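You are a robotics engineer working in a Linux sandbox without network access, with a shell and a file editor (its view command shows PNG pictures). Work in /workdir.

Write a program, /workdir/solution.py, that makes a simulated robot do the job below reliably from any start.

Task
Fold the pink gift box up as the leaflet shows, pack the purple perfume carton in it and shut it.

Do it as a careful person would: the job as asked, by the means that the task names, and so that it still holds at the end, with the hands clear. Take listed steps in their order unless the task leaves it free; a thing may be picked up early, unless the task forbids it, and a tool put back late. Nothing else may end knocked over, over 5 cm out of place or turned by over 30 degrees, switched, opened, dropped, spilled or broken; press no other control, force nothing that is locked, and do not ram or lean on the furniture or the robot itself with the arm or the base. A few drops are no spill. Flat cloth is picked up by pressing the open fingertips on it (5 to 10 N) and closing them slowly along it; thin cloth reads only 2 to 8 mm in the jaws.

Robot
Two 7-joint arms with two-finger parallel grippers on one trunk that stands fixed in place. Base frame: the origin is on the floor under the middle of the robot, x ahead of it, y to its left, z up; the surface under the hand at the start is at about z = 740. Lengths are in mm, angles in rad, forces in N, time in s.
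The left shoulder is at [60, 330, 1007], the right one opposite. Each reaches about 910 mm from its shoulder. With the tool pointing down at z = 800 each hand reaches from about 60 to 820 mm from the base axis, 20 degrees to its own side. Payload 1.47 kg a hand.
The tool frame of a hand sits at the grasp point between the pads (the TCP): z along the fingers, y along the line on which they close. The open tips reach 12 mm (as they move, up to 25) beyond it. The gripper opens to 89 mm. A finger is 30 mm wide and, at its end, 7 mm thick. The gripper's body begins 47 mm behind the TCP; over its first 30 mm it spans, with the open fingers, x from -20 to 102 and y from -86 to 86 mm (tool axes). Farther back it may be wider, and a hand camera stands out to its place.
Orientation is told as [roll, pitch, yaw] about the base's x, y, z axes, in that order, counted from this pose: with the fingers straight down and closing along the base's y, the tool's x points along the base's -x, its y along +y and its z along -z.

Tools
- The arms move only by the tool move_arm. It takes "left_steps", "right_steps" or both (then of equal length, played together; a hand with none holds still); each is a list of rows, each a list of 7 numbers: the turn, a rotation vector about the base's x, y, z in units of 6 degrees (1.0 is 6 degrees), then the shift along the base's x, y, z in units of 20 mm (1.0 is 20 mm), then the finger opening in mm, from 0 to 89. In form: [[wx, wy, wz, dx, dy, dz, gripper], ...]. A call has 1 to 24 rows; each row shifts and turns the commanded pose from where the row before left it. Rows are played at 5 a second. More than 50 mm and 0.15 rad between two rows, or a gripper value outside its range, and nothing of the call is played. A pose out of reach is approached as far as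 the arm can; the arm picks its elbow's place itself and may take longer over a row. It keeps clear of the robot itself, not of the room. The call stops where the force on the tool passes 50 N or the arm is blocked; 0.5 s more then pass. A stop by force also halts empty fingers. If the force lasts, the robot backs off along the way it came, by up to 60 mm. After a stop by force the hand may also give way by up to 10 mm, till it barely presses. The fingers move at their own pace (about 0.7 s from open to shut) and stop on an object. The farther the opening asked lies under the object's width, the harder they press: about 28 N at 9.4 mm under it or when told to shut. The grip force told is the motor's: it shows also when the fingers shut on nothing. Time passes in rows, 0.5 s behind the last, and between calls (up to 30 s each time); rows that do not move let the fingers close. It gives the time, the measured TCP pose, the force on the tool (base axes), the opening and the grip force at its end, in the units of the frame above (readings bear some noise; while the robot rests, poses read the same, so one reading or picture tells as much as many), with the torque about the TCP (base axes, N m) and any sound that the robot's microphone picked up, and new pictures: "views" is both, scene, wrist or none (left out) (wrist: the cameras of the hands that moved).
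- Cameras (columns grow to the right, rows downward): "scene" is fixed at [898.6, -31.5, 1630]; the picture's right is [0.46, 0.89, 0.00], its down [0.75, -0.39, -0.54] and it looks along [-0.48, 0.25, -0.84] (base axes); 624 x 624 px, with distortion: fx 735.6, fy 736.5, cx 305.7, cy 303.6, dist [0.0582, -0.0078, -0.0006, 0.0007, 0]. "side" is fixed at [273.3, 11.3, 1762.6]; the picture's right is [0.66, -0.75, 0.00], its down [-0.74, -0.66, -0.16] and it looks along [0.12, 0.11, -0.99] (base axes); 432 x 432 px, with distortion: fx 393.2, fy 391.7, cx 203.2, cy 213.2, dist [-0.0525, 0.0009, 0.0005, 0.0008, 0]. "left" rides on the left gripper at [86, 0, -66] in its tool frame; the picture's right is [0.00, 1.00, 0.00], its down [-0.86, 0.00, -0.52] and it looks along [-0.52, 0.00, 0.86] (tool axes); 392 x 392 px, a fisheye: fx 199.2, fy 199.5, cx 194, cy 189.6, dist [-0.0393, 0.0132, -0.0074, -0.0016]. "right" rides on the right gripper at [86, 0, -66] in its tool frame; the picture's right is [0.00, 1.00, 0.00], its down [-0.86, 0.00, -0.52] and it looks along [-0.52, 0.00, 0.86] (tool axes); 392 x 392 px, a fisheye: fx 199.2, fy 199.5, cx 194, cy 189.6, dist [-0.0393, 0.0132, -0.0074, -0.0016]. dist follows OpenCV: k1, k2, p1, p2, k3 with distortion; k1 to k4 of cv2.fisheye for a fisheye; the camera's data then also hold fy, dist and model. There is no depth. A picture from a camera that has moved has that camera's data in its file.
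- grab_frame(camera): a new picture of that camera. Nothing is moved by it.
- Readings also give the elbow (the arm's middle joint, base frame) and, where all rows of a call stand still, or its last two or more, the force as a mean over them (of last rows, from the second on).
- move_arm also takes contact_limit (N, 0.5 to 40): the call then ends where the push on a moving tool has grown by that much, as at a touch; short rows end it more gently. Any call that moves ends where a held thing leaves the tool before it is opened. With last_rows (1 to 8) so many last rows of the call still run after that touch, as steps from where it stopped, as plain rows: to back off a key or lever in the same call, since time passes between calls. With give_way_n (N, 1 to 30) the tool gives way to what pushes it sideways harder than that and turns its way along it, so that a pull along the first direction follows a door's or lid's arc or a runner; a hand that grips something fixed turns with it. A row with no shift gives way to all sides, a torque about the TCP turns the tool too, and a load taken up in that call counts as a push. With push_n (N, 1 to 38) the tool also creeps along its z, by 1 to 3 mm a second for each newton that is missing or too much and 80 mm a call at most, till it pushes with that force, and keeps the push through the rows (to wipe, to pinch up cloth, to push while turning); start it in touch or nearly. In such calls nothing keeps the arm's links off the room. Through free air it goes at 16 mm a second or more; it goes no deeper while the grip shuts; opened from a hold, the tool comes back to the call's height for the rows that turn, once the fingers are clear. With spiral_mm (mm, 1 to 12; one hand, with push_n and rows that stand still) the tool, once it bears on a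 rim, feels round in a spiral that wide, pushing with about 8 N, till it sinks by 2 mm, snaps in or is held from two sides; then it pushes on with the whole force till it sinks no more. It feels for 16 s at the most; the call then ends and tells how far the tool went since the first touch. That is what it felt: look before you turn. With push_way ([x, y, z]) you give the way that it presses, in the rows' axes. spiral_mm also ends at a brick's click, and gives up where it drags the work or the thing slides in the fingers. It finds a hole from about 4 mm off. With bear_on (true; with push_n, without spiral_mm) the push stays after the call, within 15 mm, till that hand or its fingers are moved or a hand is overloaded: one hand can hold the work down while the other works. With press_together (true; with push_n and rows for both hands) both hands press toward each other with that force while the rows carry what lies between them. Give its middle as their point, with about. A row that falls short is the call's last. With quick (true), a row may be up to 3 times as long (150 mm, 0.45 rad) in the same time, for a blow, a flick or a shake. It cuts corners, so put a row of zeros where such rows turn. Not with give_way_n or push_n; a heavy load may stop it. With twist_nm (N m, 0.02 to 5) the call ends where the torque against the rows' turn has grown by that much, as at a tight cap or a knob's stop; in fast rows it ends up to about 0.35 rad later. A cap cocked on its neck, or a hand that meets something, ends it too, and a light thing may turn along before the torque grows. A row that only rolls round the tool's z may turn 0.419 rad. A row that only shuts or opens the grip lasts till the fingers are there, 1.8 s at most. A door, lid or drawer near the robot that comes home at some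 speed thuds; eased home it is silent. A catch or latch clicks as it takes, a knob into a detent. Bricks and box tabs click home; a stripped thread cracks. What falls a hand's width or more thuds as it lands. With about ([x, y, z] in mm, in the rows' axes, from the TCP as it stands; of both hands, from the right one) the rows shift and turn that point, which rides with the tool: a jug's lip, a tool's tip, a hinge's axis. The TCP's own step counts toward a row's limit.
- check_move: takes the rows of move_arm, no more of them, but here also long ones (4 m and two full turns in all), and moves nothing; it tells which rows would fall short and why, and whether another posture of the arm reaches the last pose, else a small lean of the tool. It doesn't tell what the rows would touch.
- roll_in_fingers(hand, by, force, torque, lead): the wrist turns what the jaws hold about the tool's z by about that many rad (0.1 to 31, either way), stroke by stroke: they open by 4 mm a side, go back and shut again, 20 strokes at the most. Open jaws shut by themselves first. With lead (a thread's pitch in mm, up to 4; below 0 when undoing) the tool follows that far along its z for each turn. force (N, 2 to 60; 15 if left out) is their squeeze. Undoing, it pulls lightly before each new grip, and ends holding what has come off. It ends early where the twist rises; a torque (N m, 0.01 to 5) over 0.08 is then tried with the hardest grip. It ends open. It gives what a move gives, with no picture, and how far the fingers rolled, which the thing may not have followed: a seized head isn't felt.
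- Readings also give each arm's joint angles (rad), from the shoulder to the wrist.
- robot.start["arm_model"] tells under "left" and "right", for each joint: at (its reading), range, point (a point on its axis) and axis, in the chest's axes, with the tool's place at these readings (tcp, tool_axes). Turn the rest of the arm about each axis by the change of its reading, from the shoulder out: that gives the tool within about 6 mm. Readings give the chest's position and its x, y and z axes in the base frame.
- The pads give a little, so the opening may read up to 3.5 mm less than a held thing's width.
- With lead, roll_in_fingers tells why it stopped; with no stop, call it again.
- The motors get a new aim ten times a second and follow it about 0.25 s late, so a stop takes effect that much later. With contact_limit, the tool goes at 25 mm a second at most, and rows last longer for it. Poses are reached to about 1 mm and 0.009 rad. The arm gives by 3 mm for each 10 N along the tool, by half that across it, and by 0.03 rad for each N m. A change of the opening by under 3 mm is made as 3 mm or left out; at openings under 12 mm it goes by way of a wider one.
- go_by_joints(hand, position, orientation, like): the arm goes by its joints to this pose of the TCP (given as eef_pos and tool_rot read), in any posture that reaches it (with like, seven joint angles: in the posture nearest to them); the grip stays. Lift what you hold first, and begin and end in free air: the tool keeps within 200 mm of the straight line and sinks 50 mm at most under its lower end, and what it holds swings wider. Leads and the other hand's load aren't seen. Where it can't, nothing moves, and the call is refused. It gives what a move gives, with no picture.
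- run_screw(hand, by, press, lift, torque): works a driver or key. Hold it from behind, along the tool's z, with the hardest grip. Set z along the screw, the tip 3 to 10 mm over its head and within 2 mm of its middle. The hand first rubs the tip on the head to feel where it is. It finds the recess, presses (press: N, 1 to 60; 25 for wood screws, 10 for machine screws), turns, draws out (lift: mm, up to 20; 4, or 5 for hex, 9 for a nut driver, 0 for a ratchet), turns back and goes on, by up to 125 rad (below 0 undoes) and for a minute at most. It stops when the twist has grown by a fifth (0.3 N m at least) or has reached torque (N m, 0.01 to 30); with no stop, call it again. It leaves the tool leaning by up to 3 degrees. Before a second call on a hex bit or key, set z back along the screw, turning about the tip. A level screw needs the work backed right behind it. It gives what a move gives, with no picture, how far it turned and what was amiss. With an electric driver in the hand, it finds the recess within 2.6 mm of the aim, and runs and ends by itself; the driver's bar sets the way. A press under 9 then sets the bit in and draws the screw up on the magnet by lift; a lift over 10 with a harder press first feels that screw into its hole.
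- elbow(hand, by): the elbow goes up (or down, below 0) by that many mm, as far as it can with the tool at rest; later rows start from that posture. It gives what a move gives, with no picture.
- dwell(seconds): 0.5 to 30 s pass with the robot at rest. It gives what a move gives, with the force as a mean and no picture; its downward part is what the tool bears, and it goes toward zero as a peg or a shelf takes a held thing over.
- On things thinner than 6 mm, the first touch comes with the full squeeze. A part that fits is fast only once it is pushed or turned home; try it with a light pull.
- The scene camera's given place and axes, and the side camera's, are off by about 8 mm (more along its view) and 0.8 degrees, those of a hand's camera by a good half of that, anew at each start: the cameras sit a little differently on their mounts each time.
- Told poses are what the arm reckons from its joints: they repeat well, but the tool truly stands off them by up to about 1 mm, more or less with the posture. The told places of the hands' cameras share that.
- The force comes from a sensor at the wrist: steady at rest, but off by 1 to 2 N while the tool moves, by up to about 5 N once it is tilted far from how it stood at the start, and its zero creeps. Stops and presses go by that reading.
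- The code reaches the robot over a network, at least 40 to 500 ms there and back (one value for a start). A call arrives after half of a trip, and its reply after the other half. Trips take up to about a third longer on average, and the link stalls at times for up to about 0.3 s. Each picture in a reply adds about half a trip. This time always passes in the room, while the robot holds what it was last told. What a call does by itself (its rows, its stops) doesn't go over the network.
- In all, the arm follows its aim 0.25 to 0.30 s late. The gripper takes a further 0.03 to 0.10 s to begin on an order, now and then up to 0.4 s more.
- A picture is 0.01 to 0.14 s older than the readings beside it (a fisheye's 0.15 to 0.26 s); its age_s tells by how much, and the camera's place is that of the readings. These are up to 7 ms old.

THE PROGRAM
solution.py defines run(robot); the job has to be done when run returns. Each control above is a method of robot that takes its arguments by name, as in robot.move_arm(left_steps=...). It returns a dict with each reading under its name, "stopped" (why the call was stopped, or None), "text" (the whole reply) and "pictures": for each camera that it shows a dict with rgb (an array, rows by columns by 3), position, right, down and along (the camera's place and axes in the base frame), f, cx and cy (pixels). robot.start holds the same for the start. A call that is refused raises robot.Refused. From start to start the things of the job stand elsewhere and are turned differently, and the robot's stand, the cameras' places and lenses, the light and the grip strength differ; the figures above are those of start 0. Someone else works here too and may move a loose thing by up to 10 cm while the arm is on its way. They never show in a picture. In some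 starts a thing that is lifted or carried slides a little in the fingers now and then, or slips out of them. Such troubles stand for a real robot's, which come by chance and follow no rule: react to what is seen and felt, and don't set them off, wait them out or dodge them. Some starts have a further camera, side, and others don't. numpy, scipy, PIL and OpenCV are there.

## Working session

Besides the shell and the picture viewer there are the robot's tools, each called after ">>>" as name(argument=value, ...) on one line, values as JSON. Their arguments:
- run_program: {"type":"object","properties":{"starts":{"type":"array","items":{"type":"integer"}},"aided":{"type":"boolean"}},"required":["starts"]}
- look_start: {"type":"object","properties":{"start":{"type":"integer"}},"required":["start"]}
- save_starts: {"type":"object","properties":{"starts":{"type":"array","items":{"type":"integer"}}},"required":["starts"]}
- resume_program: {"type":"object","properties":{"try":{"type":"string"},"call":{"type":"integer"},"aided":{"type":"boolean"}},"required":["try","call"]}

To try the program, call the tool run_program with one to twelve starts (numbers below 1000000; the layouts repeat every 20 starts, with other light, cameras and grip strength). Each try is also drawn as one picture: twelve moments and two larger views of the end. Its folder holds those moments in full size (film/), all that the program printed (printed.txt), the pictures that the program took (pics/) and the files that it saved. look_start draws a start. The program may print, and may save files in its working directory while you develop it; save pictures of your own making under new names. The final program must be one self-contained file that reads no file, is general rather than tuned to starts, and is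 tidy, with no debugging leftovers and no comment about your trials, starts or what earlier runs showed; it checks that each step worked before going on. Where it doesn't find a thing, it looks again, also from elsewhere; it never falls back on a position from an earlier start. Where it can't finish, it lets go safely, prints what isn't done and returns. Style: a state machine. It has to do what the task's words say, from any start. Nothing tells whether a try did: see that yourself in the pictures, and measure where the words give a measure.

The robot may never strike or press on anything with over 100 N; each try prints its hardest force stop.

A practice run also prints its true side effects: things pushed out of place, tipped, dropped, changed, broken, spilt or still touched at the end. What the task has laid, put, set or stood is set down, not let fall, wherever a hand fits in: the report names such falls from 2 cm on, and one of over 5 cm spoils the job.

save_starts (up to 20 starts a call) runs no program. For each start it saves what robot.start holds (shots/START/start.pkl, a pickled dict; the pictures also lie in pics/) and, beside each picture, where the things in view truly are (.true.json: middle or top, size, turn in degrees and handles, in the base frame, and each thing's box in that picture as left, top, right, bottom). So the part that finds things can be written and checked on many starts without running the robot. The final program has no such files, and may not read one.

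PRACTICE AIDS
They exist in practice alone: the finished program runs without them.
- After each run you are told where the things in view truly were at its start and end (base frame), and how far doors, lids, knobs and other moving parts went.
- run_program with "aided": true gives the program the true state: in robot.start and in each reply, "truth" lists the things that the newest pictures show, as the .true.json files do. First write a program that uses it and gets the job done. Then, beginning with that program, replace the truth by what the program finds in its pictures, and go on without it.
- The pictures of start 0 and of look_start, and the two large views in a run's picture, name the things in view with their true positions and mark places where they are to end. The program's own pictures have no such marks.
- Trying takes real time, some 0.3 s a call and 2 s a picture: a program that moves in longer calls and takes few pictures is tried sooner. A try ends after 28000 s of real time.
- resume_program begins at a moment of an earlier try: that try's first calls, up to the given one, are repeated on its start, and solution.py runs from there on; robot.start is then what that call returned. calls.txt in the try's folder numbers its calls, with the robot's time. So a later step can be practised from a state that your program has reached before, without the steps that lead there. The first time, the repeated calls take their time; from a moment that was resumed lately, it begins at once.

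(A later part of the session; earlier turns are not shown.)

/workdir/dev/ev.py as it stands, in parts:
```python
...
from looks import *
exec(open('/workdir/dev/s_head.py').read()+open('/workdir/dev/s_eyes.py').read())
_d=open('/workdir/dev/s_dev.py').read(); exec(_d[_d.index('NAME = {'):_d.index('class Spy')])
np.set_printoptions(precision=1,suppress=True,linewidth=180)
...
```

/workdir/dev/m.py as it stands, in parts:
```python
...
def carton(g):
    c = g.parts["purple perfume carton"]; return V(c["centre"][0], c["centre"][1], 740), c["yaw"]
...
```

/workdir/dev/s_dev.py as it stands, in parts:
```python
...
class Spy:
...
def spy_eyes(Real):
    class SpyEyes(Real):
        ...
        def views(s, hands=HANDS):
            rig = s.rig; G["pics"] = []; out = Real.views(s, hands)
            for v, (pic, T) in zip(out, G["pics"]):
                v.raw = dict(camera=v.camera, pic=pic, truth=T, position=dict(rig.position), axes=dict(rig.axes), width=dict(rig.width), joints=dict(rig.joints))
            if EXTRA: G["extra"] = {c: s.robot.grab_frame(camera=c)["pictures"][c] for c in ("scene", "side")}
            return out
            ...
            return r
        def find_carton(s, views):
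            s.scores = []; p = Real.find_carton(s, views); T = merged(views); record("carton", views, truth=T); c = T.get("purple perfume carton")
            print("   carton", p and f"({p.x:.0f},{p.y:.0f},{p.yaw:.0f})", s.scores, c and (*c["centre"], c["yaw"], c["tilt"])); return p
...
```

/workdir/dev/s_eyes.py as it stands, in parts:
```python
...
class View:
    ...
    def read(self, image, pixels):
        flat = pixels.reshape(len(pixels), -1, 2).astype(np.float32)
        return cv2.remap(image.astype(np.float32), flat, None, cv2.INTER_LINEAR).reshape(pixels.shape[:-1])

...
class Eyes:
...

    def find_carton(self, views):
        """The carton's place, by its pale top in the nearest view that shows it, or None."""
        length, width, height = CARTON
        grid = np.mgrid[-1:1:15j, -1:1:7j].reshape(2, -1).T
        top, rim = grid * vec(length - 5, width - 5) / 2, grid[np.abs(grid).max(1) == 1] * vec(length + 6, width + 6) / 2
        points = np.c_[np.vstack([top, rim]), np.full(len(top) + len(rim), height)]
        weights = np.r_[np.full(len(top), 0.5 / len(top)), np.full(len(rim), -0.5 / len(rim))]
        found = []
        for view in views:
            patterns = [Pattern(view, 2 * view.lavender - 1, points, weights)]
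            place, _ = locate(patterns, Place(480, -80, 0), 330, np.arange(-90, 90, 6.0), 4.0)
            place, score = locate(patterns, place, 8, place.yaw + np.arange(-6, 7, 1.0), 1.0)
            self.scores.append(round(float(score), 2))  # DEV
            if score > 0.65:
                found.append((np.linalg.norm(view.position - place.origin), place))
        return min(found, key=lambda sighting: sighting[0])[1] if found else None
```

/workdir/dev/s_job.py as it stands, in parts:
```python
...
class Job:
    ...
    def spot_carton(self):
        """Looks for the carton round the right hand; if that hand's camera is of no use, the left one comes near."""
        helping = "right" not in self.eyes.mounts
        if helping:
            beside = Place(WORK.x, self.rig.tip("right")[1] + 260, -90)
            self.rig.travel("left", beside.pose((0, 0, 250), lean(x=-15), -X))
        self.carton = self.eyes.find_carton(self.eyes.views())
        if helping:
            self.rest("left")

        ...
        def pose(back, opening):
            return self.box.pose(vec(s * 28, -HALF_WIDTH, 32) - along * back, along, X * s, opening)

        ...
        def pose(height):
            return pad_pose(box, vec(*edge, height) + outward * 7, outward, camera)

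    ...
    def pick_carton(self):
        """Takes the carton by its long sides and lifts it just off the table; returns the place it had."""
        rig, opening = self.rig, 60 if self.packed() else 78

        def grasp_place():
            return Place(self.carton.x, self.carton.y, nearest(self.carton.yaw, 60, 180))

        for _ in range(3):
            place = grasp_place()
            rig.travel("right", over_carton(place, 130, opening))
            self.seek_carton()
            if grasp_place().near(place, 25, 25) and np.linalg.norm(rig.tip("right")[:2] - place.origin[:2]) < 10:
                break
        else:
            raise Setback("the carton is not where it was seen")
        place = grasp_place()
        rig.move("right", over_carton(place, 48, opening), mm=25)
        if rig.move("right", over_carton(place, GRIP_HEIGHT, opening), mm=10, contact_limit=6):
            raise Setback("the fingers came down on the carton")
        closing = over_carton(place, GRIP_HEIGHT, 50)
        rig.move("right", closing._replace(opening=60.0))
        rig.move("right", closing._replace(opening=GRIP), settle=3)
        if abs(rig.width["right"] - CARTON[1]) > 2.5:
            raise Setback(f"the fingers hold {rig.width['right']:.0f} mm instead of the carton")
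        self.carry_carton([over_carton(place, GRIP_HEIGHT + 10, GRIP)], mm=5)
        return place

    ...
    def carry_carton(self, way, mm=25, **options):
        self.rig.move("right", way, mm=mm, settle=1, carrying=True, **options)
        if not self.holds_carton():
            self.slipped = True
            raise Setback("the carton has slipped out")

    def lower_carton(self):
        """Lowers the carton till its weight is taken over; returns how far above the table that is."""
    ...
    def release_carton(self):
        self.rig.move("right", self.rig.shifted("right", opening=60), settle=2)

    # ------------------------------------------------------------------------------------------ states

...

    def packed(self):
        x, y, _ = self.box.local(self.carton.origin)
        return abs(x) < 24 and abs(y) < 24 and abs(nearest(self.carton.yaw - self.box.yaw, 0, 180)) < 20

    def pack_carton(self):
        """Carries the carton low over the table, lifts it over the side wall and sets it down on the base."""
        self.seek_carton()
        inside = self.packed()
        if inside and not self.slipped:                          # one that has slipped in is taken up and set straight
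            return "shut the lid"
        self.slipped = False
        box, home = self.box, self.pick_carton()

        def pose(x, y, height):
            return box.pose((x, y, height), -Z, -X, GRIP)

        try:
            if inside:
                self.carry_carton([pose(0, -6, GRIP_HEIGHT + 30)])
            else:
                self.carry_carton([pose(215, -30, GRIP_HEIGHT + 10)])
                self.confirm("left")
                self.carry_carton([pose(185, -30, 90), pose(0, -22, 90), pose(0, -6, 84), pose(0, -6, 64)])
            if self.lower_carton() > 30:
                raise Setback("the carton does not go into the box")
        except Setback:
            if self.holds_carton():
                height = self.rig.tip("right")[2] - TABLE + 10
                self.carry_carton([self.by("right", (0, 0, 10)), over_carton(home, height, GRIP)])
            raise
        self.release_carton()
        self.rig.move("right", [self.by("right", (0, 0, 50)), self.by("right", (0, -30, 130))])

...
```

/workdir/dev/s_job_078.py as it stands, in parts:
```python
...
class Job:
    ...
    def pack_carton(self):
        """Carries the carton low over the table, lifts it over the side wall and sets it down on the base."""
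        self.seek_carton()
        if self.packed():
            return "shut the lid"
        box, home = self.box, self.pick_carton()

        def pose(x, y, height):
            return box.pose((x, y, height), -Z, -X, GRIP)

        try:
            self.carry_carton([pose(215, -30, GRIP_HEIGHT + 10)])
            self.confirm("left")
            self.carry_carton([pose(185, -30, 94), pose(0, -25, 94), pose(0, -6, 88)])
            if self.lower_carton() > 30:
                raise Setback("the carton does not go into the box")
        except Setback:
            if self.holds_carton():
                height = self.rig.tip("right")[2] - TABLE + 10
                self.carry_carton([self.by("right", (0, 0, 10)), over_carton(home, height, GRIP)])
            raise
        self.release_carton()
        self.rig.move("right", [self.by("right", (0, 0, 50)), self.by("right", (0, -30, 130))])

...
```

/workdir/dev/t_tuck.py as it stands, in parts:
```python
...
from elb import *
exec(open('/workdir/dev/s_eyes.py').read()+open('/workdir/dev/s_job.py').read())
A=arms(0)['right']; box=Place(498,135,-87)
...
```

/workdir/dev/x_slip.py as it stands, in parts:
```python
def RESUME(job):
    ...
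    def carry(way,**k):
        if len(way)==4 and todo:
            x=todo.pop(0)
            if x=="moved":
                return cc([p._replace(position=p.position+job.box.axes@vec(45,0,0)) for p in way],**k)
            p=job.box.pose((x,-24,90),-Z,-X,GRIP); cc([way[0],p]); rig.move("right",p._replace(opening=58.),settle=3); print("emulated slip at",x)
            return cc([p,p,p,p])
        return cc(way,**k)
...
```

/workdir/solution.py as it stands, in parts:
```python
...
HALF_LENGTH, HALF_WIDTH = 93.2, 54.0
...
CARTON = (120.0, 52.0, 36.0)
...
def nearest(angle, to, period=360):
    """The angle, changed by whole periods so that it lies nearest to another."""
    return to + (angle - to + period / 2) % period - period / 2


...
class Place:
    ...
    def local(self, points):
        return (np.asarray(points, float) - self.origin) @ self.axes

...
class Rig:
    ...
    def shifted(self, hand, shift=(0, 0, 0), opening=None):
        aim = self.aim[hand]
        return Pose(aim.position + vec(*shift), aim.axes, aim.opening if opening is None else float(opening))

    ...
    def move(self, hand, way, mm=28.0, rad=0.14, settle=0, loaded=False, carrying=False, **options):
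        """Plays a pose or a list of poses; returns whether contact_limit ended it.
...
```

```bash
cd /workdir && python3 - <<'E'
p='dev/s_job.py'; s=open(p).read()
def rep(a,b):
    global s
    assert s.count(a)==1,(a,s.count(a)); s=s.replace(a,b)
rep("""        self.carton = self.eyes.find_carton(self.eyes.views())
""","""        self.carton = self.eyes.find_carton(self.eyes.views(), tilted=self.slipped)
""")
rep("rig, opening = self.rig, 60 if self.packed() else 78","rig, opening = self.rig, 62 if self.carton_in_box() else 78")
rep("""        if abs(rig.width["right"] - CARTON[1]) > 2.5:
""","""        if not -2.5 < rig.width["right"] - CARTON[1] < 5:
""")
rep("""        self.rig.move("right", self.rig.shifted("right", opening=60), settle=2)
""","""        self.rig.move("right", self.rig.shifted("right", opening=60), settle=2)
        self.slipped = False
""")
rep("""    def packed(self):
        x, y, _ = self.box.local(self.carton.origin)
        return abs(x) < 24 and abs(y) < 24 and abs(nearest(self.carton.yaw - self.box.yaw, 0, 180)) < 20
""","""    def carton_in_box(self, reach=(HALF_LENGTH, HALF_WIDTH)):
        return (np.abs(self.box.local(self.carton.origin)[:2]) < reach).all()
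""")
rep("""        inside = self.packed()
        if inside and not self.slipped:                          # one that has slipped in is taken up and set straight
            return "shut the lid"
        self.slipped = False
""","""        straight = abs(nearest(self.carton.yaw - self.box.yaw, 0, 180)) < 20
        if self.carton_in_box((24, 24)) and straight and not self.slipped:       # one that has slipped in may lean
            return "shut the lid"
""")
rep("""            if inside:
""","""            if self.carton_in_box():
""")
open(p,'w').write(s)
p='dev/s_eyes.py'; s=open(p).read()
rep("def find_carton(self, views):","def find_carton(self, views, tilted=False):")
rep('''        """The carton's place, by its pale top in the nearest view that shows it, or None."""
''','''        """The carton's place, by its pale top in the nearest view that shows it, or None.

        A top that may be tilted need not fit as well.
        """
''')
rep("if score > 0.65:","if score > (0.55 if tilted else 0.65):")
open(p,'w').write(s)
p='dev/s_dev.py'; s=open(p).read()
rep("def find_carton(s, views):","def find_carton(s, views, tilted=False):")
rep("Real.find_carton(s, views);","Real.find_carton(s, views, tilted);")
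open(p,'w').write(s)
E
grep -n "packed" dev/s_job.py; dev/build s_eyes.py "SLIPS=[50]
$(cat dev/x_slip.py)"; tail -13 solution.py | head -4; ls runs | tail -14
```

```text
213:        print("Done: the box is folded up, packed and shut.")
    job.folds = dict(last["result"][1]); job.eyes.mounts.update(last["mounts"]); job.calibrated = True; job.locked = set(locked)
SLIPS=[50]
def RESUME(job):
    restore(job,"077_start6",483,HANDS); rig=job.rig; cc=job.carry_carton; todo=list(SLIPS); job.TRIES=6
071_start16
072_start16
073_start16
074_start16
077_start1
077_start10
077_start14
077_start15
077_start16
077_start18
077_start6
077_start7
078_start6
079_start6
```

>>> resume_program(try="077_start6", call=483, aided=true)

```text
start 6: the program ran to its end; ended at 1063 s after 63 calls; force stops 0; side effects: purple perfume carton was let fall 4 cm into its place; picture: runs/080_start6/film.png
truly, at the start (base frame, mm): pink gift box middle [421.0, 216.0, 741.0], turned -59.0 degrees; purple perfume carton middle [470.0, -132.0, 758.0], turned 45.0 degrees; pink gift box inside top [424.0, 218.0, 743.0], turned -59.0 degrees; pink gift box left lid wing middle [505.0, 386.0, 741.0], turned to 0.0 degrees (shut 90.0, open 0.0); pink gift box left back ear middle [429.0, 354.0, 741.0], turned to 0.0 degrees (shut 90.0, open 0.0); pink gift box lid middle [557.0, 299.0, 741.0], turned to -0.0 degrees (shut 90.0, open 0.0); pink gift box tuck flap middle [621.0, 339.0, 741.0], turned to 0.0 degrees (shut 90.0, open 0.0); pink gift box right inner wall middle [514.0, 63.0, 741.0], turned to 0.0 degrees (shut 90.0, open 0.0); pink gift box back wall middle [489.0, 258.0, 741.0], turned to -0.0 degrees (shut 90.0, open 0.0); pink gift box left wall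 top middle [342.0, 344.0, 741.0], turned to 0.0 degrees (shut 90.0, open 0.0); pink gift box right wall top middle [499.0, 88.0, 741.0], turned to 0.0 degrees (shut 90.0, open 0.0); pink gift box left outer wall middle [358.0, 319.0, 741.0], turned to -0.0 degrees (shut 90.0, open 0.0); pink gift box left inner wall middle [327.0, 369.0, 741.0], turned to 0.0 degrees (shut 90.0, open 0.0); gift box leaflet middle [756.0, 103.0, 873.0], turned -107.0 degrees; pink gift box right outer wall middle [483.0, 114.0, 741.0], turned to -0.0 degrees (shut 90.0, open 0.0); pink gift box right front ear middle [412.0, 78.0, 741.0], turned to -0.0 degrees (shut 90.0, open 0.0)
truly, at the end (base frame, mm): pink gift box middle [515.0, -227.0, 741.0], turned -125.0 degrees; purple perfume carton middle [479.0, -252.0, 790.0], turned 44.0 degrees; pink gift box inside top [518.0, -229.0, 743.0], turned -125.0 degrees; pink gift box tuck flap middle [594.0, -282.0, 909.0], turned to 45.2 degrees (shut 90.0, open 0.0); pink gift box left lid wing middle [612.0, -196.0, 851.0], turned to 92.8 degrees (shut 90.0, open 0.0); pink gift box left wall top middle [567.0, -153.0, 794.0], turned to 92.8 degrees (shut 90.0, open 0.0); pink gift box lid middle [580.0, -272.0, 841.0], turned to -27.9 degrees (shut 90.0, open 0.0); pink gift box front wall middle [471.0, -196.0, 768.0], turned to 89.9 degrees (shut 90.0, open 0.0); pink gift box right lid wing middle [520.0, -329.0, 851.0], turned to 91.6 degrees (shut 90.0, open 0.0); pink gift box left inner wall middle [565.0, -156.0, 768.0], turned to 86.4 degrees (shut 90.0, open 0.0); pink gift box left outer wall middle [569.0, -150.0, 768.0], turned to 89.5 degrees (shut 90.0, open 0.0); pink gift box right wall top middle [464.0, -301.0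, 794.0], turned to 93.1 degrees (shut 90.0, open 0.0); pink gift box right front ear middle [439.0, -283.0, 767.0], turned to 89.5 degrees (shut 90.0, open 0.0); pink gift box back wall middle [560.0, -258.0, 768.0], turned to 90.0 degrees (shut 90.0, open 0.0); pink gift box right inner wall middle [466.0, -298.0, 768.0], turned to 86.2 degrees (shut 90.0, open 0.0); pink gift box right outer wall middle [462.0, -304.0, 768.0], turned to 89.5 degrees (shut 90.0, open 0.0)
truly, parts that move: pink gift box left lid wing turns from 90 (shut) to 0 (open) degrees: 0 at the start, 0 to 92.9 on the way, 92.8 at the end; pink gift box left back ear turns from 90 (shut) to 0 (open) degrees: 0 at the start, 0 to 0 on the way, 0 at the end; pink gift box lid turns from 90 (shut) to 0 (open) degrees: -0 at the start, -28.5 to -0 on the way, -27.9 at the end; pink gift box tuck flap turns from 90 (shut) to 0 (open) degrees: 0 at the start, 0 to 45.3 on the way, 45.2 at the end; pink gift box right inner wall turns from 90 (shut) to 0 (open) degrees: 0 at the start, 0 to 86.2 on the way, 86.2 at the end; pink gift box back wall turns from 90 (shut) to 0 (open) degrees: -0 at the start, -0 to 90 on the way, 90 at the end; pink gift box left wall top turns from 90 (shut) to 0 (open) degrees: 0 at the start, 0 to 92.8 on the way, 92.8 at the end; pink gift box right wall top turns from 90 (shut) to 0 (open) degrees: 0 at the start, 0 to 93.1 on the way, 93.1 at the end
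```

```bash
cd /workdir && cat runs/080_start6/log.txt | cut -c1-220; cut -c1-175 runs/080_start6/trace.txt | grep -v "^#" | head -40
```

```text
   0 == pack the carton c0 real 0
 952    carton None [0.24, 0.22] (460.0, -266.0, 758.0, 46.0, 0)
 959    carton (461,-265,46) [0.23, 0.98] (460.0, -266.0, 758.0, 46.0, 0)
 963    carton (460,-268,46) [0.24, 1.0] (460.0, -266.0, 758.0, 46.0, 0)
 976    look1 c20 (465,133,-85) d[-0.  0.] 191/207 err[-1.7 -0.2]-0.1 front=90 back=89 lid=-28 tuck=45 Lfe=81 Lbe=84 Lw=94 LA=88 LB=93 LC=87 Rfe=81 Rbe=85 Rw=93 RA=86 RB=93 RC=87  
 982 emulated slip at 50
 991 pack the carton: the carton does not go into the box
1007    look2 c38 NONE (589,68,-52) d[ 75. 119.] 61/439 err[-284.6 -108.6]72.9 base=18 front=95 back=3 lid=-60 tuck=-9 Lw=7 Rw=-16 RA=90 RB=10 RC=83 BAD base=18/0 Lw=7/93 tuck=-9/45 lid=-60/-28 RB=10/93 Rw=-16/92 back=3/
1007 looking at the box: the box is not to be made out
1019    look2 c43 NONE (592,61,-40) d[ 82. 121.] 85/434 err[-280.1 -102.1]85.1 front=100 tuck=-13 Lw=17 Rbe=-50 Rw=-12 RB=93 RC=87 BAD base=18/0 Lw=17/93 tuck=-13/45 lid=-60/-28 Rw=-12/92 back=0/90 5s
1019 looking at the box: the box is not to be made out
1029    look2 c48 NONE (604,72,-56) d[ 72. 133.] 38/385 err[-296.2  -99. ]68.6 front=90 tuck=4 Lbe=80 Lw=-4 Rbe=85 Rw=93 RC=-0 BAD base=18/0 tuck=4/45 Lw=-4/93 lid=-60/-28 back=-0/90 RC=-0/86 6s
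1029 looking at the box: the box is not to be made out
1040    look2 c53 NONE (605,77,-53) d[ 67. 136.] 58/431 err[-301.2 -100.5]71.6 back=6 tuck=-2 Lbe=84 Lw=3 Rbe=-48 RC=87 BAD base=18/0 Lw=3/93 tuck=-2/45 lid=-60/-28 back=6/90 8s
1040 looking at the box: the box is not to be made out
1052    look2 c58 NONE (723,79,73) d[ 76. 253.] 76/461 err[-370.3   -5.3]-162.4 base=8 front=120 back=85 lid=-31 tuck=8 Lw=94 LA=51 Rbe=85 RA=0 BAD base=8/0 front=120/90 LA=51/90 tuck=8/45 RA=0/90 back=85/90 5s
1052 looking at the box: the box is not to be made out
1062    look2 c63 NONE (617,87,-52) d[ 59. 148.] 41/436 err[-315.6  -96.4]73.2 base=11 front=89 back=100 lid=92 tuck=103 LA=90 RA=90 BAD base=11/0 tuck=103/45 lid=92/-28 back=100/90 10s
1062 looking at the box: the box is not to be made out
1062 Not done: pack the carton, shut the lid.
c4 956.6 travel/by_joints r [185.2 -66.6 223.7] F[ 0.3 -0.3 -0.4] w0.0 q[ 34 -12  -2 129  14  56 -70] | o [-192.6  -32.7  224.9] F[-0.1  0.7 -0.5]
c5 958.1 travel/glide r [321.9 -22.4 190. ] F[-0.1 -0.5  0. ] w77.5 q[ 26  -5  -7 126  -1  59 -70] | o [-192.6  -32.8  224.9] F[ 0.2  0.6 -0.3]
c9 961.9 travel/glide r [395.5 -37.6 130.2] F[ 0.1 -0.2 -0.6] w77.5 q[ 19  -6  -9 137  -2  48 -36] | o [-192.6  -32.7  224.8] F[-0.   0.7 -0.3]
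c13 965.1 pack_carton/pick_carton r [398.9 -39.9  47.7] F[ 0.2 -0.2 -0.9] w77.5 q[ 18   5  -9 142   1  33 -38] | o [-192.6  -32.7  224.9] F[ 0.1  0.7 -0.4]
c14 966.9 pack_carton/pick_carton r [399.1 -38.8  18.3] F[ 0.5 -0.2 -0.7] w77.5 q[ 18  10  -8 142   3  28 -39] | o [-192.6  -32.7  224.9] F[-0.   0.8 -0.2]
c15 968.3 pack_carton/pick_carton r [399.2 -39.2  19.1] F[ 0.3  0.3 -0.4] w59.5 q[ 18   9  -8 142   3  29 -39] | o [-192.6  -32.7  224.9] F[-0.1  0.7 -0.2]
c16 970.5 pack_carton/pick_carton r [397.6 -39.7  18. ] F[ 0.   0.  -0.7] w52.0 q[ 18   8  -8 142   3  29 -39] | o [-192.5  -32.7  224.8] F[-0.1  0.7 -0.3]
c17 972.2 carry/carry_carton r [399.5 -39.4  29.8] F[-0.2  0.  -2.9] w52.0 q[ 17   6  -9 143   2  31 -39] | o [-192.5  -32.7  224.8] F[-0.1  0.7 -0.2]
c18 974.9 carry/carry_carton r [214.8 -29.7  29.1] F[ 0.4 -0.2 -2.7] w52.0 q[ 26  16   6 129  -3  35 -61] | o [-192.6  -32.7  224.9] F[-0.2  0.6 -0.5]
c21 979.3 carry/carry_carton r [ 49.9 -24.5  89.6] F[ 0.1 -0.8 -2.9] w52.0 q[ 37  25  11 104  -6  52 -44] | o [-192.7  -32.8  224.9] F[ 0.1  0.6 -0.3]
c22 981.5 pack_carton/carry r [ 48.9 -23.7  92.6] F[-0.4 -0.4  2.2] w58.0 q[ 37  25  11 103  -6  52 -44] | o [-192.6  -32.8  224.9] F[-0.   0.7 -0.4]
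c23 983.2 carry/carry_carton r [ 51.  -23.9  89.7] F[ 0.1 -0.6 -0.4] w52.0 q[ 37  25  11 104  -6  52 -44] | o [-192.6  -32.7  224.9] F[-0.   0.8 -0.2]
c24 984.5 carry/carry_carton r [ 50.1 -24.   88.9] F[-0.6  1.  -0.1] w52.0 q[ 37  25  11 104  -6  52 -44] | o [-192.6  -32.7  224.9] F[-0.1  0.7 -0.3] STOP stopped in row 3 (r
c25 986.3 lower_carton/push r [ 50.2 -24.   88.9] F[-0.3  0.6  4.3] w52.0 q[ 37  25  11 104  -6  52 -44] | o [-192.6  -32.7  224.9] F[-0.   0.7 -0.2]
c26 990.2 carry/carry_carton r [399.7 -39.1  95.9] F[-0.8  0.3 -0.5] w52.0 q[ 14  -3  -6 140   0  43 -38] | o [-192.6  -32.7  224.9] F[-0.3  0.5 -0.2]
c27 991.0 carry_carton/arrive r [399.7 -39.   95.9] F[ 0.3 -0.4 -0.5] w52.0 q[ 14  -3  -6 140   0  43 -38] | o [-192.5  -32.7  224.9] F[-0.3  0.4 -0.2]
c28 992.3 carry/carry_carton r [399.8 -38.7  93.5] F[ 0.   0.5 -2. ] w52.0 q[ 14  -2  -6 140   0  43 -38] | o [-192.6  -32.7  224.9] F[-0.2  0.6 -0.2] STOP stopped in row 3 (r
c29 994.2 lower_carton/push r [399.2 -37.5  92.8] F[-0.2 -0.9  5.2] w52.0 q[ 14  -2  -6 140   0  43 -37] | o [-192.6  -32.8  224.9] F[-0.3  0.5 -0.3]
c30 996.5 RESUME/free_hands r [399.2 -37.4  99.5] F[ 0.   0.4 -0.4] w79.6 q[ 14  -2  -6 140   0  43 -37] | o [-192.6  -32.7  224.9] F[-0.3  0.6 -0.2]
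c31 998.1 free_hands/withdraw r [399.8 -38.9 198.4] F[ 0.2  0.1 -0.8] w79.6 q[ 14 -11  -5 131  -1  60 -36] | o [-192.5  -32.6  224.8] F[-0.2  0.7 -0.4]
c32 999.0 withdraw/arrive r [399.8 -39.  198.5] F[ 0.2  0.1 -0.8] w79.6 q[ 14 -11  -5 131  -1  60 -36] | o [-192.6  -32.7  224.9] F[-0.4  0.5 -0.4]
c33 999.9 RESUME/free_hands r [399.8 -38.9 198.5] F[-0.  -0.1 -0.6] w79.6 q[ 14 -11  -5 131  -1  60 -36] | o [-192.6  -32.7  224.9] F[-0.2  0.6 -0.3]
c34 1001.8 travel/glide r [185.4 -65.9 224.8] F[ 0.4  0.4 -0.4] w0.0 q[ 27 -11   4 128  17  57 -37] | o [-192.5  -32.7  224.9] F[ 0.   0.5 -0.3]
c35 1005.6 travel/by_joints r [185.7 -65.7 224.8] F[-0.1  0.1 -0.4] w0.0 q[ 30 -12   1 128  16  56 113] | o [-192.6  -32.7  224.9] F[-0.2  0.4 -0.4]
c39 1016.1 travel/glide l [-236.6  -69.3  285.3] F[-0.2  0.6 -0.4] w0.0 q[-12 -29  -5 131  12  82  72] | o [185.7 -65.9 224.7] F[ 0.1  0.1 -0.3]
c40 1017.5 travel/glide r [ 141.1 -102.9  285.5] F[ 0.6 -0.1 -0.4] w0.0 q[ 32 -15   6 122  15  65 123] | o [-236.7  -69.3  285.2] F[ 0.   0.5 -0.3]
c44 1026.2 travel/glide l [-142.4   -7.9  284.7] F[-0.5  0.9 -0.8] w0.0 q[ -7 -18   5 123  17  77  83] | o [ 141.1 -102.7  285.2] F[-0.1 -0.1 -0.6]
c45 1027.6 travel/glide r [237.3 -39.4 284.6] F[ 0.4 -0.  -0.3] w0.0 q[ 26 -12  -3 119  14  68 108] | o [-142.9   -8.4  284.7] F[-0.3  0.3 -0.5]
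c49 1037.0 travel/glide l [-192.1  -31.9  225.7] F[-0.3  0.6 -0.3] w0.0 q[ -9 -22   1 136  16  69  76] | o [237.5 -39.5 284.3] F[ 0.2 -0.2 -0.5]
c50 1038.4 travel/glide r [185.2 -66.5 224. ] F[ 0.3 -0.   0. ] w0.0 q[ 29 -12   3 128  16  56 113] | o [-192.2  -32.   225.6] F[-0.1  0.6 -0.5]
c54 1049.2 travel/glide l [-236.6  -70.2  284.6] F[-0.2  0.2 -0.4] w0.0 q[-12 -29  -4 131  12  82  72] | o [185.2 -66.5 224.3] F[ 0.3  0.5 -0.5]
c55 1050.5 travel/glide r [ 141.9 -102.4  285.9] F[-0.1  0.2 -0.1] w0.0 q[ 31 -16   7 122  15  65 122] | o [-236.7  -70.2  284.7] F[-0.1  0.4 -0.4]
c59 1059.7 travel/glide l [-142.8   -7.4  284.8] F[-0.2  0.8 -0.3] w0.0 q[ -7 -18   5 123  17  77  83] | o [ 142.1 -102.   285.6] F[ 0.   0.3 -0.6]
c60 1061.0 travel/glide r [236.8 -39.4 285. ] F[0.  0.2 0. ] w0.0 q[ 25 -12  -2 119  15  68 108] | o [-142.9   -7.4  284.6] F[-0.   0.6 -0.5]
```

```bash
cd /workdir && python3 - <<'E'
p='dev/s_job.py'; s=open(p).read()
def rep(a,b):
    global s
    assert s.count(a)==1,(a,s.count(a)); s=s.replace(a,b)
rep("""            if self.lower_carton() > 30:
""","""            if self.lower_carton() > 30:
                self.carry_carton([pose(0, -22, 125)])
""")
open(p,'w').write(s)
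p='dev/x_slip.py'; s=open(p).read()
rep("""            return cc([p,p,p,p])""","""            p=p._replace(position=p.position+Z*25); rig.move("right",p._replace(opening=58.)); return cc([p,p,p,p])""")
open(p,'w').write(s)
E
dev/build s_eyes.py "SLIPS=[50]
$(cat dev/x_slip.py)"
```

```text
(no output)
```

>>> resume_program(try="077_start6", call=483, aided=true)

```text
start 6: the program ran to its end; ended at 1149 s after 142 calls; force stops 0; side effects: gift perfume was dropped, not set down; purple perfume carton was let fall 5 cm into its place; picture: runs/081_start6/film.png
truly, at the start (base frame, mm): pink gift box middle [421.0, 216.0, 741.0], turned -59.0 degrees; purple perfume carton middle [470.0, -132.0, 758.0], turned 45.0 degrees; pink gift box inside top [424.0, 218.0, 743.0], turned -59.0 degrees; pink gift box left lid wing middle [505.0, 386.0, 741.0], turned to 0.0 degrees (shut 90.0, open 0.0); pink gift box left back ear middle [429.0, 354.0, 741.0], turned to 0.0 degrees (shut 90.0, open 0.0); pink gift box lid middle [557.0, 299.0, 741.0], turned to -0.0 degrees (shut 90.0, open 0.0); pink gift box tuck flap middle [621.0, 339.0, 741.0], turned to 0.0 degrees (shut 90.0, open 0.0); pink gift box right inner wall middle [514.0, 63.0, 741.0], turned to 0.0 degrees (shut 90.0, open 0.0); pink gift box back wall middle [489.0, 258.0, 741.0], turned to -0.0 degrees (shut 90.0, open 0.0); pink gift box left wall top middle [342.0, 344.0, 741.0], turned to 0.0 degrees (shut 90.0, open 0.0); pink gift box right wall top middle [499.0, 88.0, 741.0], turned to 0.0 degrees (shut 90.0, open 0.0); pink gift box left outer wall middle [358.0, 319.0, 741.0], turned to -0.0 degrees (shut 90.0, open 0.0); pink gift box left inner wall middle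 [327.0, 369.0, 741.0], turned to 0.0 degrees (shut 90.0, open 0.0); gift box leaflet middle [756.0, 103.0, 873.0], turned -107.0 degrees; pink gift box right outer wall middle [483.0, 114.0, 741.0], turned to -0.0 degrees (shut 90.0, open 0.0); pink gift box right front ear middle [412.0, 78.0, 741.0], turned to -0.0 degrees (shut 90.0, open 0.0)
truly, at the end (base frame, mm): pink gift box middle [439.0, 151.0, 741.0], turned -83.0 degrees; purple perfume carton middle [422.0, 135.0, 761.0], turned 98.0 degrees; pink gift box inside top [443.0, 151.0, 743.0], turned -83.0 degrees; pink gift box tuck flap middle [535.0, 162.0, 909.0], turned to 45.3 degrees (shut 90.0, open 0.0); pink gift box right lid wing middle [511.0, 77.0, 851.0], turned to 91.6 degrees (shut 90.0, open 0.0); pink gift box lid middle [518.0, 160.0, 841.0], turned to -28.2 degrees (shut 90.0, open 0.0); pink gift box left lid wing middle [492.0, 239.0, 851.0], turned to 92.8 degrees (shut 90.0, open 0.0); pink gift box right wall top middle [450.0, 61.0, 794.0], turned to 93.0 degrees (shut 90.0, open 0.0); pink gift box front wall middle [386.0, 144.0, 768.0], turned to 90.6 degrees (shut 90.0, open 0.0); pink gift box left wall top middle [429.0, 240.0, 794.0], turned to 92.8 degrees (shut 90.0, open 0.0); pink gift box right inner wall middle [450.0, 65.0, 768.0], turned to 86.2 degrees (shut 90.0, open 0.0); pink gift box back wall middle [493.0, 157.0, 768.0], turned to 90.0 degrees (shut 90.0, open 0.0); pink gift box right outer wall middle [451.0, 58.0, 768.0], turned to 89.5 degrees (shut 90.0, open 0.0); pink gift box left inner wall middle [429.0, 237.0, 768.0], turned to 86.4 degrees (shut 90.0, open 0.0); pink gift box left outer wall middle [428.0, 244.0, 768.0], turned to 89.5 degrees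 (shut 90.0, open 0.0); gift box leaflet middle [756.0, 103.0, 873.0], turned -107.0 degrees
truly, parts that move: pink gift box left lid wing turns from 90 (shut) to 0 (open) degrees: 0 at the start, 0 to 92.9 on the way, 92.8 at the end; pink gift box left back ear turns from 90 (shut) to 0 (open) degrees: 0 at the start, 0 to 0 on the way, 0 at the end; pink gift box lid turns from 90 (shut) to 0 (open) degrees: -0 at the start, -28.5 to -0 on the way, -28.2 at the end; pink gift box tuck flap turns from 90 (shut) to 0 (open) degrees: 0 at the start, 0 to 45.3 on the way, 45.3 at the end; pink gift box right inner wall turns from 90 (shut) to 0 (open) degrees: 0 at the start, 0 to 86.2 on the way, 86.2 at the end; pink gift box back wall turns from 90 (shut) to 0 (open) degrees: -0 at the start, -0 to 90 on the way, 90 at the end; pink gift box left wall top turns from 90 (shut) to 0 (open) degrees: 0 at the start, 0 to 92.8 on the way, 92.8 at the end; pink gift box right wall top turns from 90 (shut) to 0 (open) degrees: 0 at the start, 0 to 93.1 on the way, 93 at the end
```

```bash
cd /workdir && d=$(ls -d runs/* | tail -1); cat $d/log.txt | cut -c1-160; cut -c1-90 $d/trace.txt | grep -v "^#" | sed -n 10,50p
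```

```text
   0 == pack the carton c0 real 1
 952    carton None [0.24, 0.22] (460.0, -266.0, 758.0, 46.0, 0)
 959    carton (460,-265,46) [0.24, 0.98] (460.0, -266.0, 758.0, 46.0, 0)
 963    carton (460,-267,45) [0.24, 1.0] (460.0, -266.0, 758.0, 46.0, 0)
 975    look1 c20 (465,133,-85) d[-0.  0.] 192/208 err[-1.8 -0.2]-0.1 front=90 back=89 lid=-28 tuck=45 Lfe=82 Lbe=84 Lw=94 LA=88 LB=93 LC=87 Rfe=81 Rbe=85 Rw=93
 980 emulated slip at 50
 982 pack the carton: the carton has slipped out
 995    look2 c32 (468,150,-86) d[-17.   5.] 393/418 err[-0.6 -1.4]0.4   
 998    carton (451,133,-84) [0.89, 0.79] (451.0, 135.0, 761.0, 95.0, 0)
1006    carton (452,134,-84) [0.9, 0.97] (451.0, 135.0, 761.0, 95.0, 0)
1010 pack the carton: the fingers came down on the carton
1023    look2 c51 (454,149,-87) d[  1. -14.] 333/361 err[-0.6  0. ]0.0   
1025    carton (436,136,-86) [0.81, 0.88] (435.0, 133.0, 761.0, 94.0, 0)
1033    carton (437,131,-86) [0.82, 0.97] (435.0, 133.0, 761.0, 94.0, 0)
1037 pack the carton: the fingers came down on the carton
1048    look2 c70 (440,152,-83) d[ -4. -14.] 295/326 err[-0.7  0.7]0.1   
1051    carton (422,137,-82) [0.77, 0.85] (422.0, 135.0, 761.0, 98.0, 0)
1059    carton (423,133,-81) [0.77, 0.98] (422.0, 135.0, 761.0, 98.0, 0)
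1063 pack the carton: the fingers came down on the carton
1074    look2 c89 (440,152,-83) d[ 0. -0.] 296/325 err[-0.6  0.7]-0.0   
1076    carton (422,138,-82) [0.77, 0.86] (422.0, 135.0, 761.0, 98.0, 0)
1084    carton (423,133,-81) [0.77, 0.98] (422.0, 135.0, 761.0, 98.0, 0)
1088 pack the carton: the fingers came down on the carton
1101    look2 c109 (440,152,-83) d[-0.  0.] 299/326 err[-0.7  0.7]-0.0   
1104    carton (422,138,-82) [0.77, 0.86] (422.0, 135.0, 761.0, 98.0, 0)
1113    carton (423,133,-81) [0.76, 0.98] (422.0, 135.0, 761.0, 98.0, 0)
1117 pack the carton: the fingers came down on the carton
1130    look2 c128 (440,152,-83) d[ 0. -0.] 302/330 err[-0.5  0.7]0.0   
1132    carton (422,138,-82) [0.77, 0.86] (422.0, 135.0, 761.0, 98.0, 0)
1140    carton (423,134,-82) [0.76, 0.97] (422.0, 135.0, 761.0, 98.0, 0)
1144 pack the carton: the fingers came down on the carton
1149 Not done: pack the carton, shut the lid.
c21 978.2 carry/carry_carton r [ 50.5 -24.1  91.1] F[-0.2  0.  -2.6] w52.0 q[ 37  25  11 1
c22 979.7 pack_carton/carry r [ 49.8 -23.8  91.5] F[-0.  -0.1 -0.5] w57.7 q[ 37  25  11 10
c23 980.7 pack_carton/carry r [ 49.7 -23.9 117.5] F[ 0.1 -0.5 -0.6] w57.7 q[ 37  23  12 10
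c24 982.5 carry/carry_carton r [ 49.9 -23.9 114.4] F[-0.1 -0.2 -0.4] w47.6 q[ 37  23  12 1
c25 984.2 RESUME/free_hands r [ 49.9 -23.9 120.6] F[ 0.1 -0.1 -0.5] w75.7 q[ 37  23  12 10
c26 985.9 free_hands/withdraw r [ 50.3 -24.5 222. ] F[ 0.   0.3 -0.6] w75.7 q[ 36  18  13 
c27 986.8 RESUME/free_hands r [ 50.3 -24.3 222.1] F[ 0.   0.3 -0.4] w75.7 q[ 36  18  13  9
c28 989.1 travel/glide r [184.1 -65.7 225.3] F[ 0.3 -0.  -0.1] w0.0 q[ 25 -11   6 128  17 
c29 993.9 travel/by_joints r [185.  -66.1 225.2] F[ 0.4  0.1 -0.4] w0.0 q[ 30 -11   1 128 
c36 1002.3 travel/by_joints r [203.1 -69.4 225. ] F[ 0.3  0.2 -0.2] w0.0 q[ 33 -12  -2 128
c37 1005.0 travel/glide r [ 16.4 -16.8 131.4] F[ 0.2 -0.4 -0.4] w61.9 q[ 44  30   7  88  -
c41 1009.0 pack_carton/pick_carton r [ 15.2 -16.1  47.6] F[ 0.5 -0.5 -0.5] w61.9 q[ 44  37
c42 1010.3 pack_carton/pick_carton r [ 15.  -16.   46.1] F[0.7 0.  0.6] w61.9 q[ 44  37   
c43 1012.1 RESUME/free_hands r [ 15.  -16.2  54.3] F[ 0.4  0.1 -0.4] w88.9 q[ 44  37   7  
c44 1013.8 free_hands/withdraw r [ 15.3 -15.7 155.9] F[ 0.6 -0.  -1. ] w88.9 q[ 43  30   8
c45 1014.7 RESUME/free_hands r [ 15.  -15.5 170.6] F[ 0.1 -0.  -0.5] w88.9 q[ 43  29   8  
c46 1015.6 travel/glide l [-193.7  -37.4  224.9] F[-0.5  0.4 -0.2] w0.0 q[-10 -21  -2 135 
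c47 1017.5 travel/glide r [185.2 -67.3 224.7] F[ 0.6  0.1 -0.5] w0.0 q[ 30 -10   3 127  16
c48 1021.6 travel/by_joints r [185.3 -66.6 225.2] F[ 0.3  0.1 -0.4] w0.0 q[ 32 -10   2 127
c55 1030.0 travel/by_joints r [185.9 -48.2 225.2] F[ 0.2 -0.3 -0.3] w0.0 q[ 36 -10  -3 127
c56 1032.0 travel/glide r [ 11.5 -18.5 129.8] F[ 0.8 -0.  -0.3] w61.9 q[ 47  29   6  91  -
c60 1035.4 pack_carton/pick_carton r [ 16.1 -17.6  53.7] F[ 2.1 -1.5  8.2] w63.2 q[ 46  34
c61 1036.3 pick_carton/arrive r [ 16.2 -17.5  53.5] F[ 1.7 -1.   7.7] w62.9 q[ 46  34   6 
c62 1037.4 pack_carton/pick_carton r [ 15.7 -17.1  53.6] F[-0.2  0.1  3. ] w62.4 q[ 46  34
c63 1039.1 RESUME/free_hands r [ 16.6 -17.9  60.7] F[-0.  -0.2 -0.5] w88.9 q[ 46  34   6  
c64 1040.9 free_hands/withdraw r [ 16.9 -17.8 162.9] F[ 0.2  0.1 -0.5] w88.9 q[ 45  27   7
c65 1041.8 RESUME/free_hands r [ 17.  -18.1 170. ] F[ 0.2  0.1 -0.8] w88.9 q[ 45  26   7  
c66 1043.5 travel/glide r [187.8 -49.4 224.6] F[ 0.8 -0.6 -0.4] w0.0 q[ 32 -10   1 127  15
c67 1047.4 travel/by_joints r [188.4 -48.6 225.4] F[ 0.   0.5 -0.3] w0.0 q[ 28 -10   4 127
c74 1055.5 travel/by_joints r [189.1 -47.8 225.4] F[ 0.3  0.3 -0.2] w0.0 q[ 34 -10  -1 127
c75 1057.5 travel/glide r [ 12.5 -19.1 129.4] F[ 0.5 -0.6 -0.8] w61.9 q[ 45  27   8  93  -
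c79 1060.8 pack_carton/pick_carton r [ 16.6 -18.   53.6] F[ 1.4 -0.9  6.9] w62.9 q[ 45  33
c80 1061.7 pick_carton/arrive r [ 16.5 -18.3  53.4] F[ 1.2 -0.7  6.5] w62.9 q[ 45  33   8 
c81 1062.8 pack_carton/pick_carton r [ 16.3 -17.6  53.7] F[-0.   0.5  2.5] w62.4 q[ 45  33
c82 1064.5 RESUME/free_hands r [ 16.8 -19.   61.1] F[ 0.4  0.2 -0.6] w88.9 q[ 45  33   8  
c83 1066.2 free_hands/withdraw r [ 16.4 -19.5 162.3] F[ 0.1  0.2 -0.7] w88.9 q[ 45  25   9
c84 1067.0 RESUME/free_hands r [ 16.7 -19.6 170.5] F[ 0.   0.1 -0.5] w88.9 q[ 44  25   9  
c85 1068.9 travel/glide r [185.9 -47.3 225.3] F[-0.1  0.  -0.6] w0.0 q[ 30 -10   3 127  16
c86 1072.9 travel/by_joints r [185.4 -47.4 225.5] F[ 0.1  0.3 -0.3] w0.0 q[ 32  -9   2 126
c93 1081.1 travel/by_joints r [185.3 -46.5 226. ] F[ 0.2  0.1 -0.4] w0.0 q[ 37  -9  -3 126
c94 1083.1 travel/glide r [ 10.6 -19.5 129.2] F[ 0.1 -0.  -0.7] w61.9 q[ 47  27   6  93  -
```

```bash
cd /workdir && python3 - <<'E'
p='dev/s_job.py'; s=open(p).read()
def rep(a,b):
    global s
    assert s.count(a)==1,(a,s.count(a)); s=s.replace(a,b)
rep("""        self.carton = self.eyes.find_carton(self.eyes.views(), tilted=self.slipped)
""","""        self.carton = self.eyes.find_carton(self.eyes.views(), 0.55 if self.slipped else 0.65)
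""")
rep("""        straight = abs(nearest(self.carton.yaw - self.box.yaw, 0, 180)) < 20
        if self.carton_in_box((24, 24)) and straight and not self.slipped:       # one that has slipped in may lean
""","""        if self.packed():
""")
rep("""    def pack_carton(self):
""",'''    def packed(self):
        """Whether the carton lies on the base; the top of one that has slipped in and leans looks out of shape."""
        if not self.carton_in_box((28, 31)) or abs(nearest(self.carton.yaw - self.box.yaw, 0, 180)) > 30:
            return False
        return not self.slipped or self.eyes.find_carton(self.eyes.views(), 0.72) is not None

    def pack_carton(self):
''')
open(p,'w').write(s)
p='dev/s_eyes.py'; s=open(p).read()
rep("def find_carton(self, views, tilted=False):","def find_carton(self, views, least):")
rep('''        """The carton's place, by its pale top in the nearest view that shows it, or None.

        A top that may be tilted need not fit as well.
        """
''','''        """The carton's place, from the nearest view in which its pale top scores at least so well, or None."""
''')
rep("if score > (0.55 if tilted else 0.65):","if score > least:")
open(p,'w').write(s)
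p='dev/s_dev.py'; s=open(p).read()
rep("def find_carton(s, views, tilted=False):","def find_carton(s, views, least):")
rep("Real.find_carton(s, views, tilted);","Real.find_carton(s, views, least);")
open(p,'w').write(s)
E
dev/build s_eyes.py "SLIPS=[66]
$(cat dev/x_slip.py)"
```

```text
(no output)
```

>>> resume_program(try="077_start6", call=483, aided=true)

```text
start 6: the program ran to its end; ended at 1157 s after 121 calls; force stops 0; side effects: none; picture: runs/082_start6/film.png
truly, at the start (base frame, mm): pink gift box middle [421.0, 216.0, 741.0], turned -59.0 degrees; purple perfume carton middle [470.0, -132.0, 758.0], turned 45.0 degrees; pink gift box inside top [424.0, 218.0, 743.0], turned -59.0 degrees; pink gift box left lid wing middle [505.0, 386.0, 741.0], turned to 0.0 degrees (shut 90.0, open 0.0); pink gift box left back ear middle [429.0, 354.0, 741.0], turned to 0.0 degrees (shut 90.0, open 0.0); pink gift box lid middle [557.0, 299.0, 741.0], turned to -0.0 degrees (shut 90.0, open 0.0); pink gift box tuck flap middle [621.0, 339.0, 741.0], turned to 0.0 degrees (shut 90.0, open 0.0); pink gift box right inner wall middle [514.0, 63.0, 741.0], turned to 0.0 degrees (shut 90.0, open 0.0); pink gift box back wall middle [489.0, 258.0, 741.0], turned to -0.0 degrees (shut 90.0, open 0.0); pink gift box left wall top middle [342.0, 344.0, 741.0], turned to 0.0 degrees (shut 90.0, open 0.0); pink gift box right wall top middle [499.0, 88.0, 741.0], turned to 0.0 degrees (shut 90.0, open 0.0); pink gift box left outer wall middle [358.0, 319.0, 741.0], turned to -0.0 degrees (shut 90.0, open 0.0); pink gift box left inner wall middle [327.0, 369.0, 741.0], turned to 0.0 degrees (shut 90.0, open 0.0); gift box leaflet middle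 [756.0, 103.0, 873.0], turned -107.0 degrees; pink gift box right outer wall middle [483.0, 114.0, 741.0], turned to -0.0 degrees (shut 90.0, open 0.0); pink gift box right front ear middle [412.0, 78.0, 741.0], turned to -0.0 degrees (shut 90.0, open 0.0)
truly, at the end (base frame, mm): pink gift box middle [422.0, 157.0, 741.0], turned -76.0 degrees; purple perfume carton middle [405.0, 128.0, 761.0], turned 106.0 degrees; pink gift box inside top [425.0, 158.0, 743.0], turned -76.0 degrees; pink gift box left lid wing middle [414.0, 238.0, 833.0], turned to 92.7 degrees (shut 90.0, open 0.0); pink gift box right lid wing middle [454.0, 81.0, 833.0], turned to 91.3 degrees (shut 90.0, open 0.0); pink gift box tuck flap middle [405.0, 152.0, 887.0], turned to 63.9 degrees (shut 90.0, open 0.0); pink gift box right wall top middle [444.0, 69.0, 794.0], turned to 93.0 degrees (shut 90.0, open 0.0); pink gift box left wall top middle [399.0, 244.0, 794.0], turned to 92.7 degrees (shut 90.0, open 0.0); pink gift box lid middle [451.0, 164.0, 841.0], turned to 27.9 degrees (shut 90.0, open 0.0); pink gift box right outer wall middle [445.0, 66.0, 768.0], turned to 89.5 degrees (shut 90.0, open 0.0); pink gift box left outer wall middle [398.0, 247.0, 768.0], turned to 89.5 degrees (shut 90.0, open 0.0); pink gift box right inner wall middle [443.0, 73.0, 768.0], turned to 86.2 degrees (shut 90.0, open 0.0); pink gift box left inner wall middle [400.0, 240.0, 768.0], turned to 86.5 degrees (shut 90.0, open 0.0); pink gift box front wall middle [370.0, 143.0, 768.0], turned to 90.7 degrees (shut 90.0, open 0.0); pink gift box back wall middle [474.0, 170.0, 768.0], turned to 89.5 degrees (shut 90.0, open 0.0); gift box leaflet middle [758.0, 103.0, 873.0], turned -107.0 degrees
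truly, parts that move: pink gift box left lid wing turns from 90 (shut) to 0 (open) degrees: 0 at the start, 0 to 92.9 on the way, 92.7 at the end; pink gift box left back ear turns from 90 (shut) to 0 (open) degrees: 0 at the start, 0 to 0 on the way, 0 at the end; pink gift box lid turns from 90 (shut) to 0 (open) degrees: -0 at the start, -28.5 to 60.4 on the way, 27.9 at the end; pink gift box tuck flap turns from 90 (shut) to 0 (open) degrees: 0 at the start, 0 to 122.4 on the way, 63.9 at the end; pink gift box right inner wall turns from 90 (shut) to 0 (open) degrees: 0 at the start, 0 to 86.2 on the way, 86.2 at the end; pink gift box back wall turns from 90 (shut) to 0 (open) degrees: -0 at the start, -0 to 91.5 on the way, 89.5 at the end; pink gift box left wall top turns from 90 (shut) to 0 (open) degrees: 0 at the start, 0 to 92.8 on the way, 92.7 at the end; pink gift box right wall top turns from 90 (shut) to 0 (open) degrees: 0 at the start, 0 to 93 on the way, 93 at the end
```

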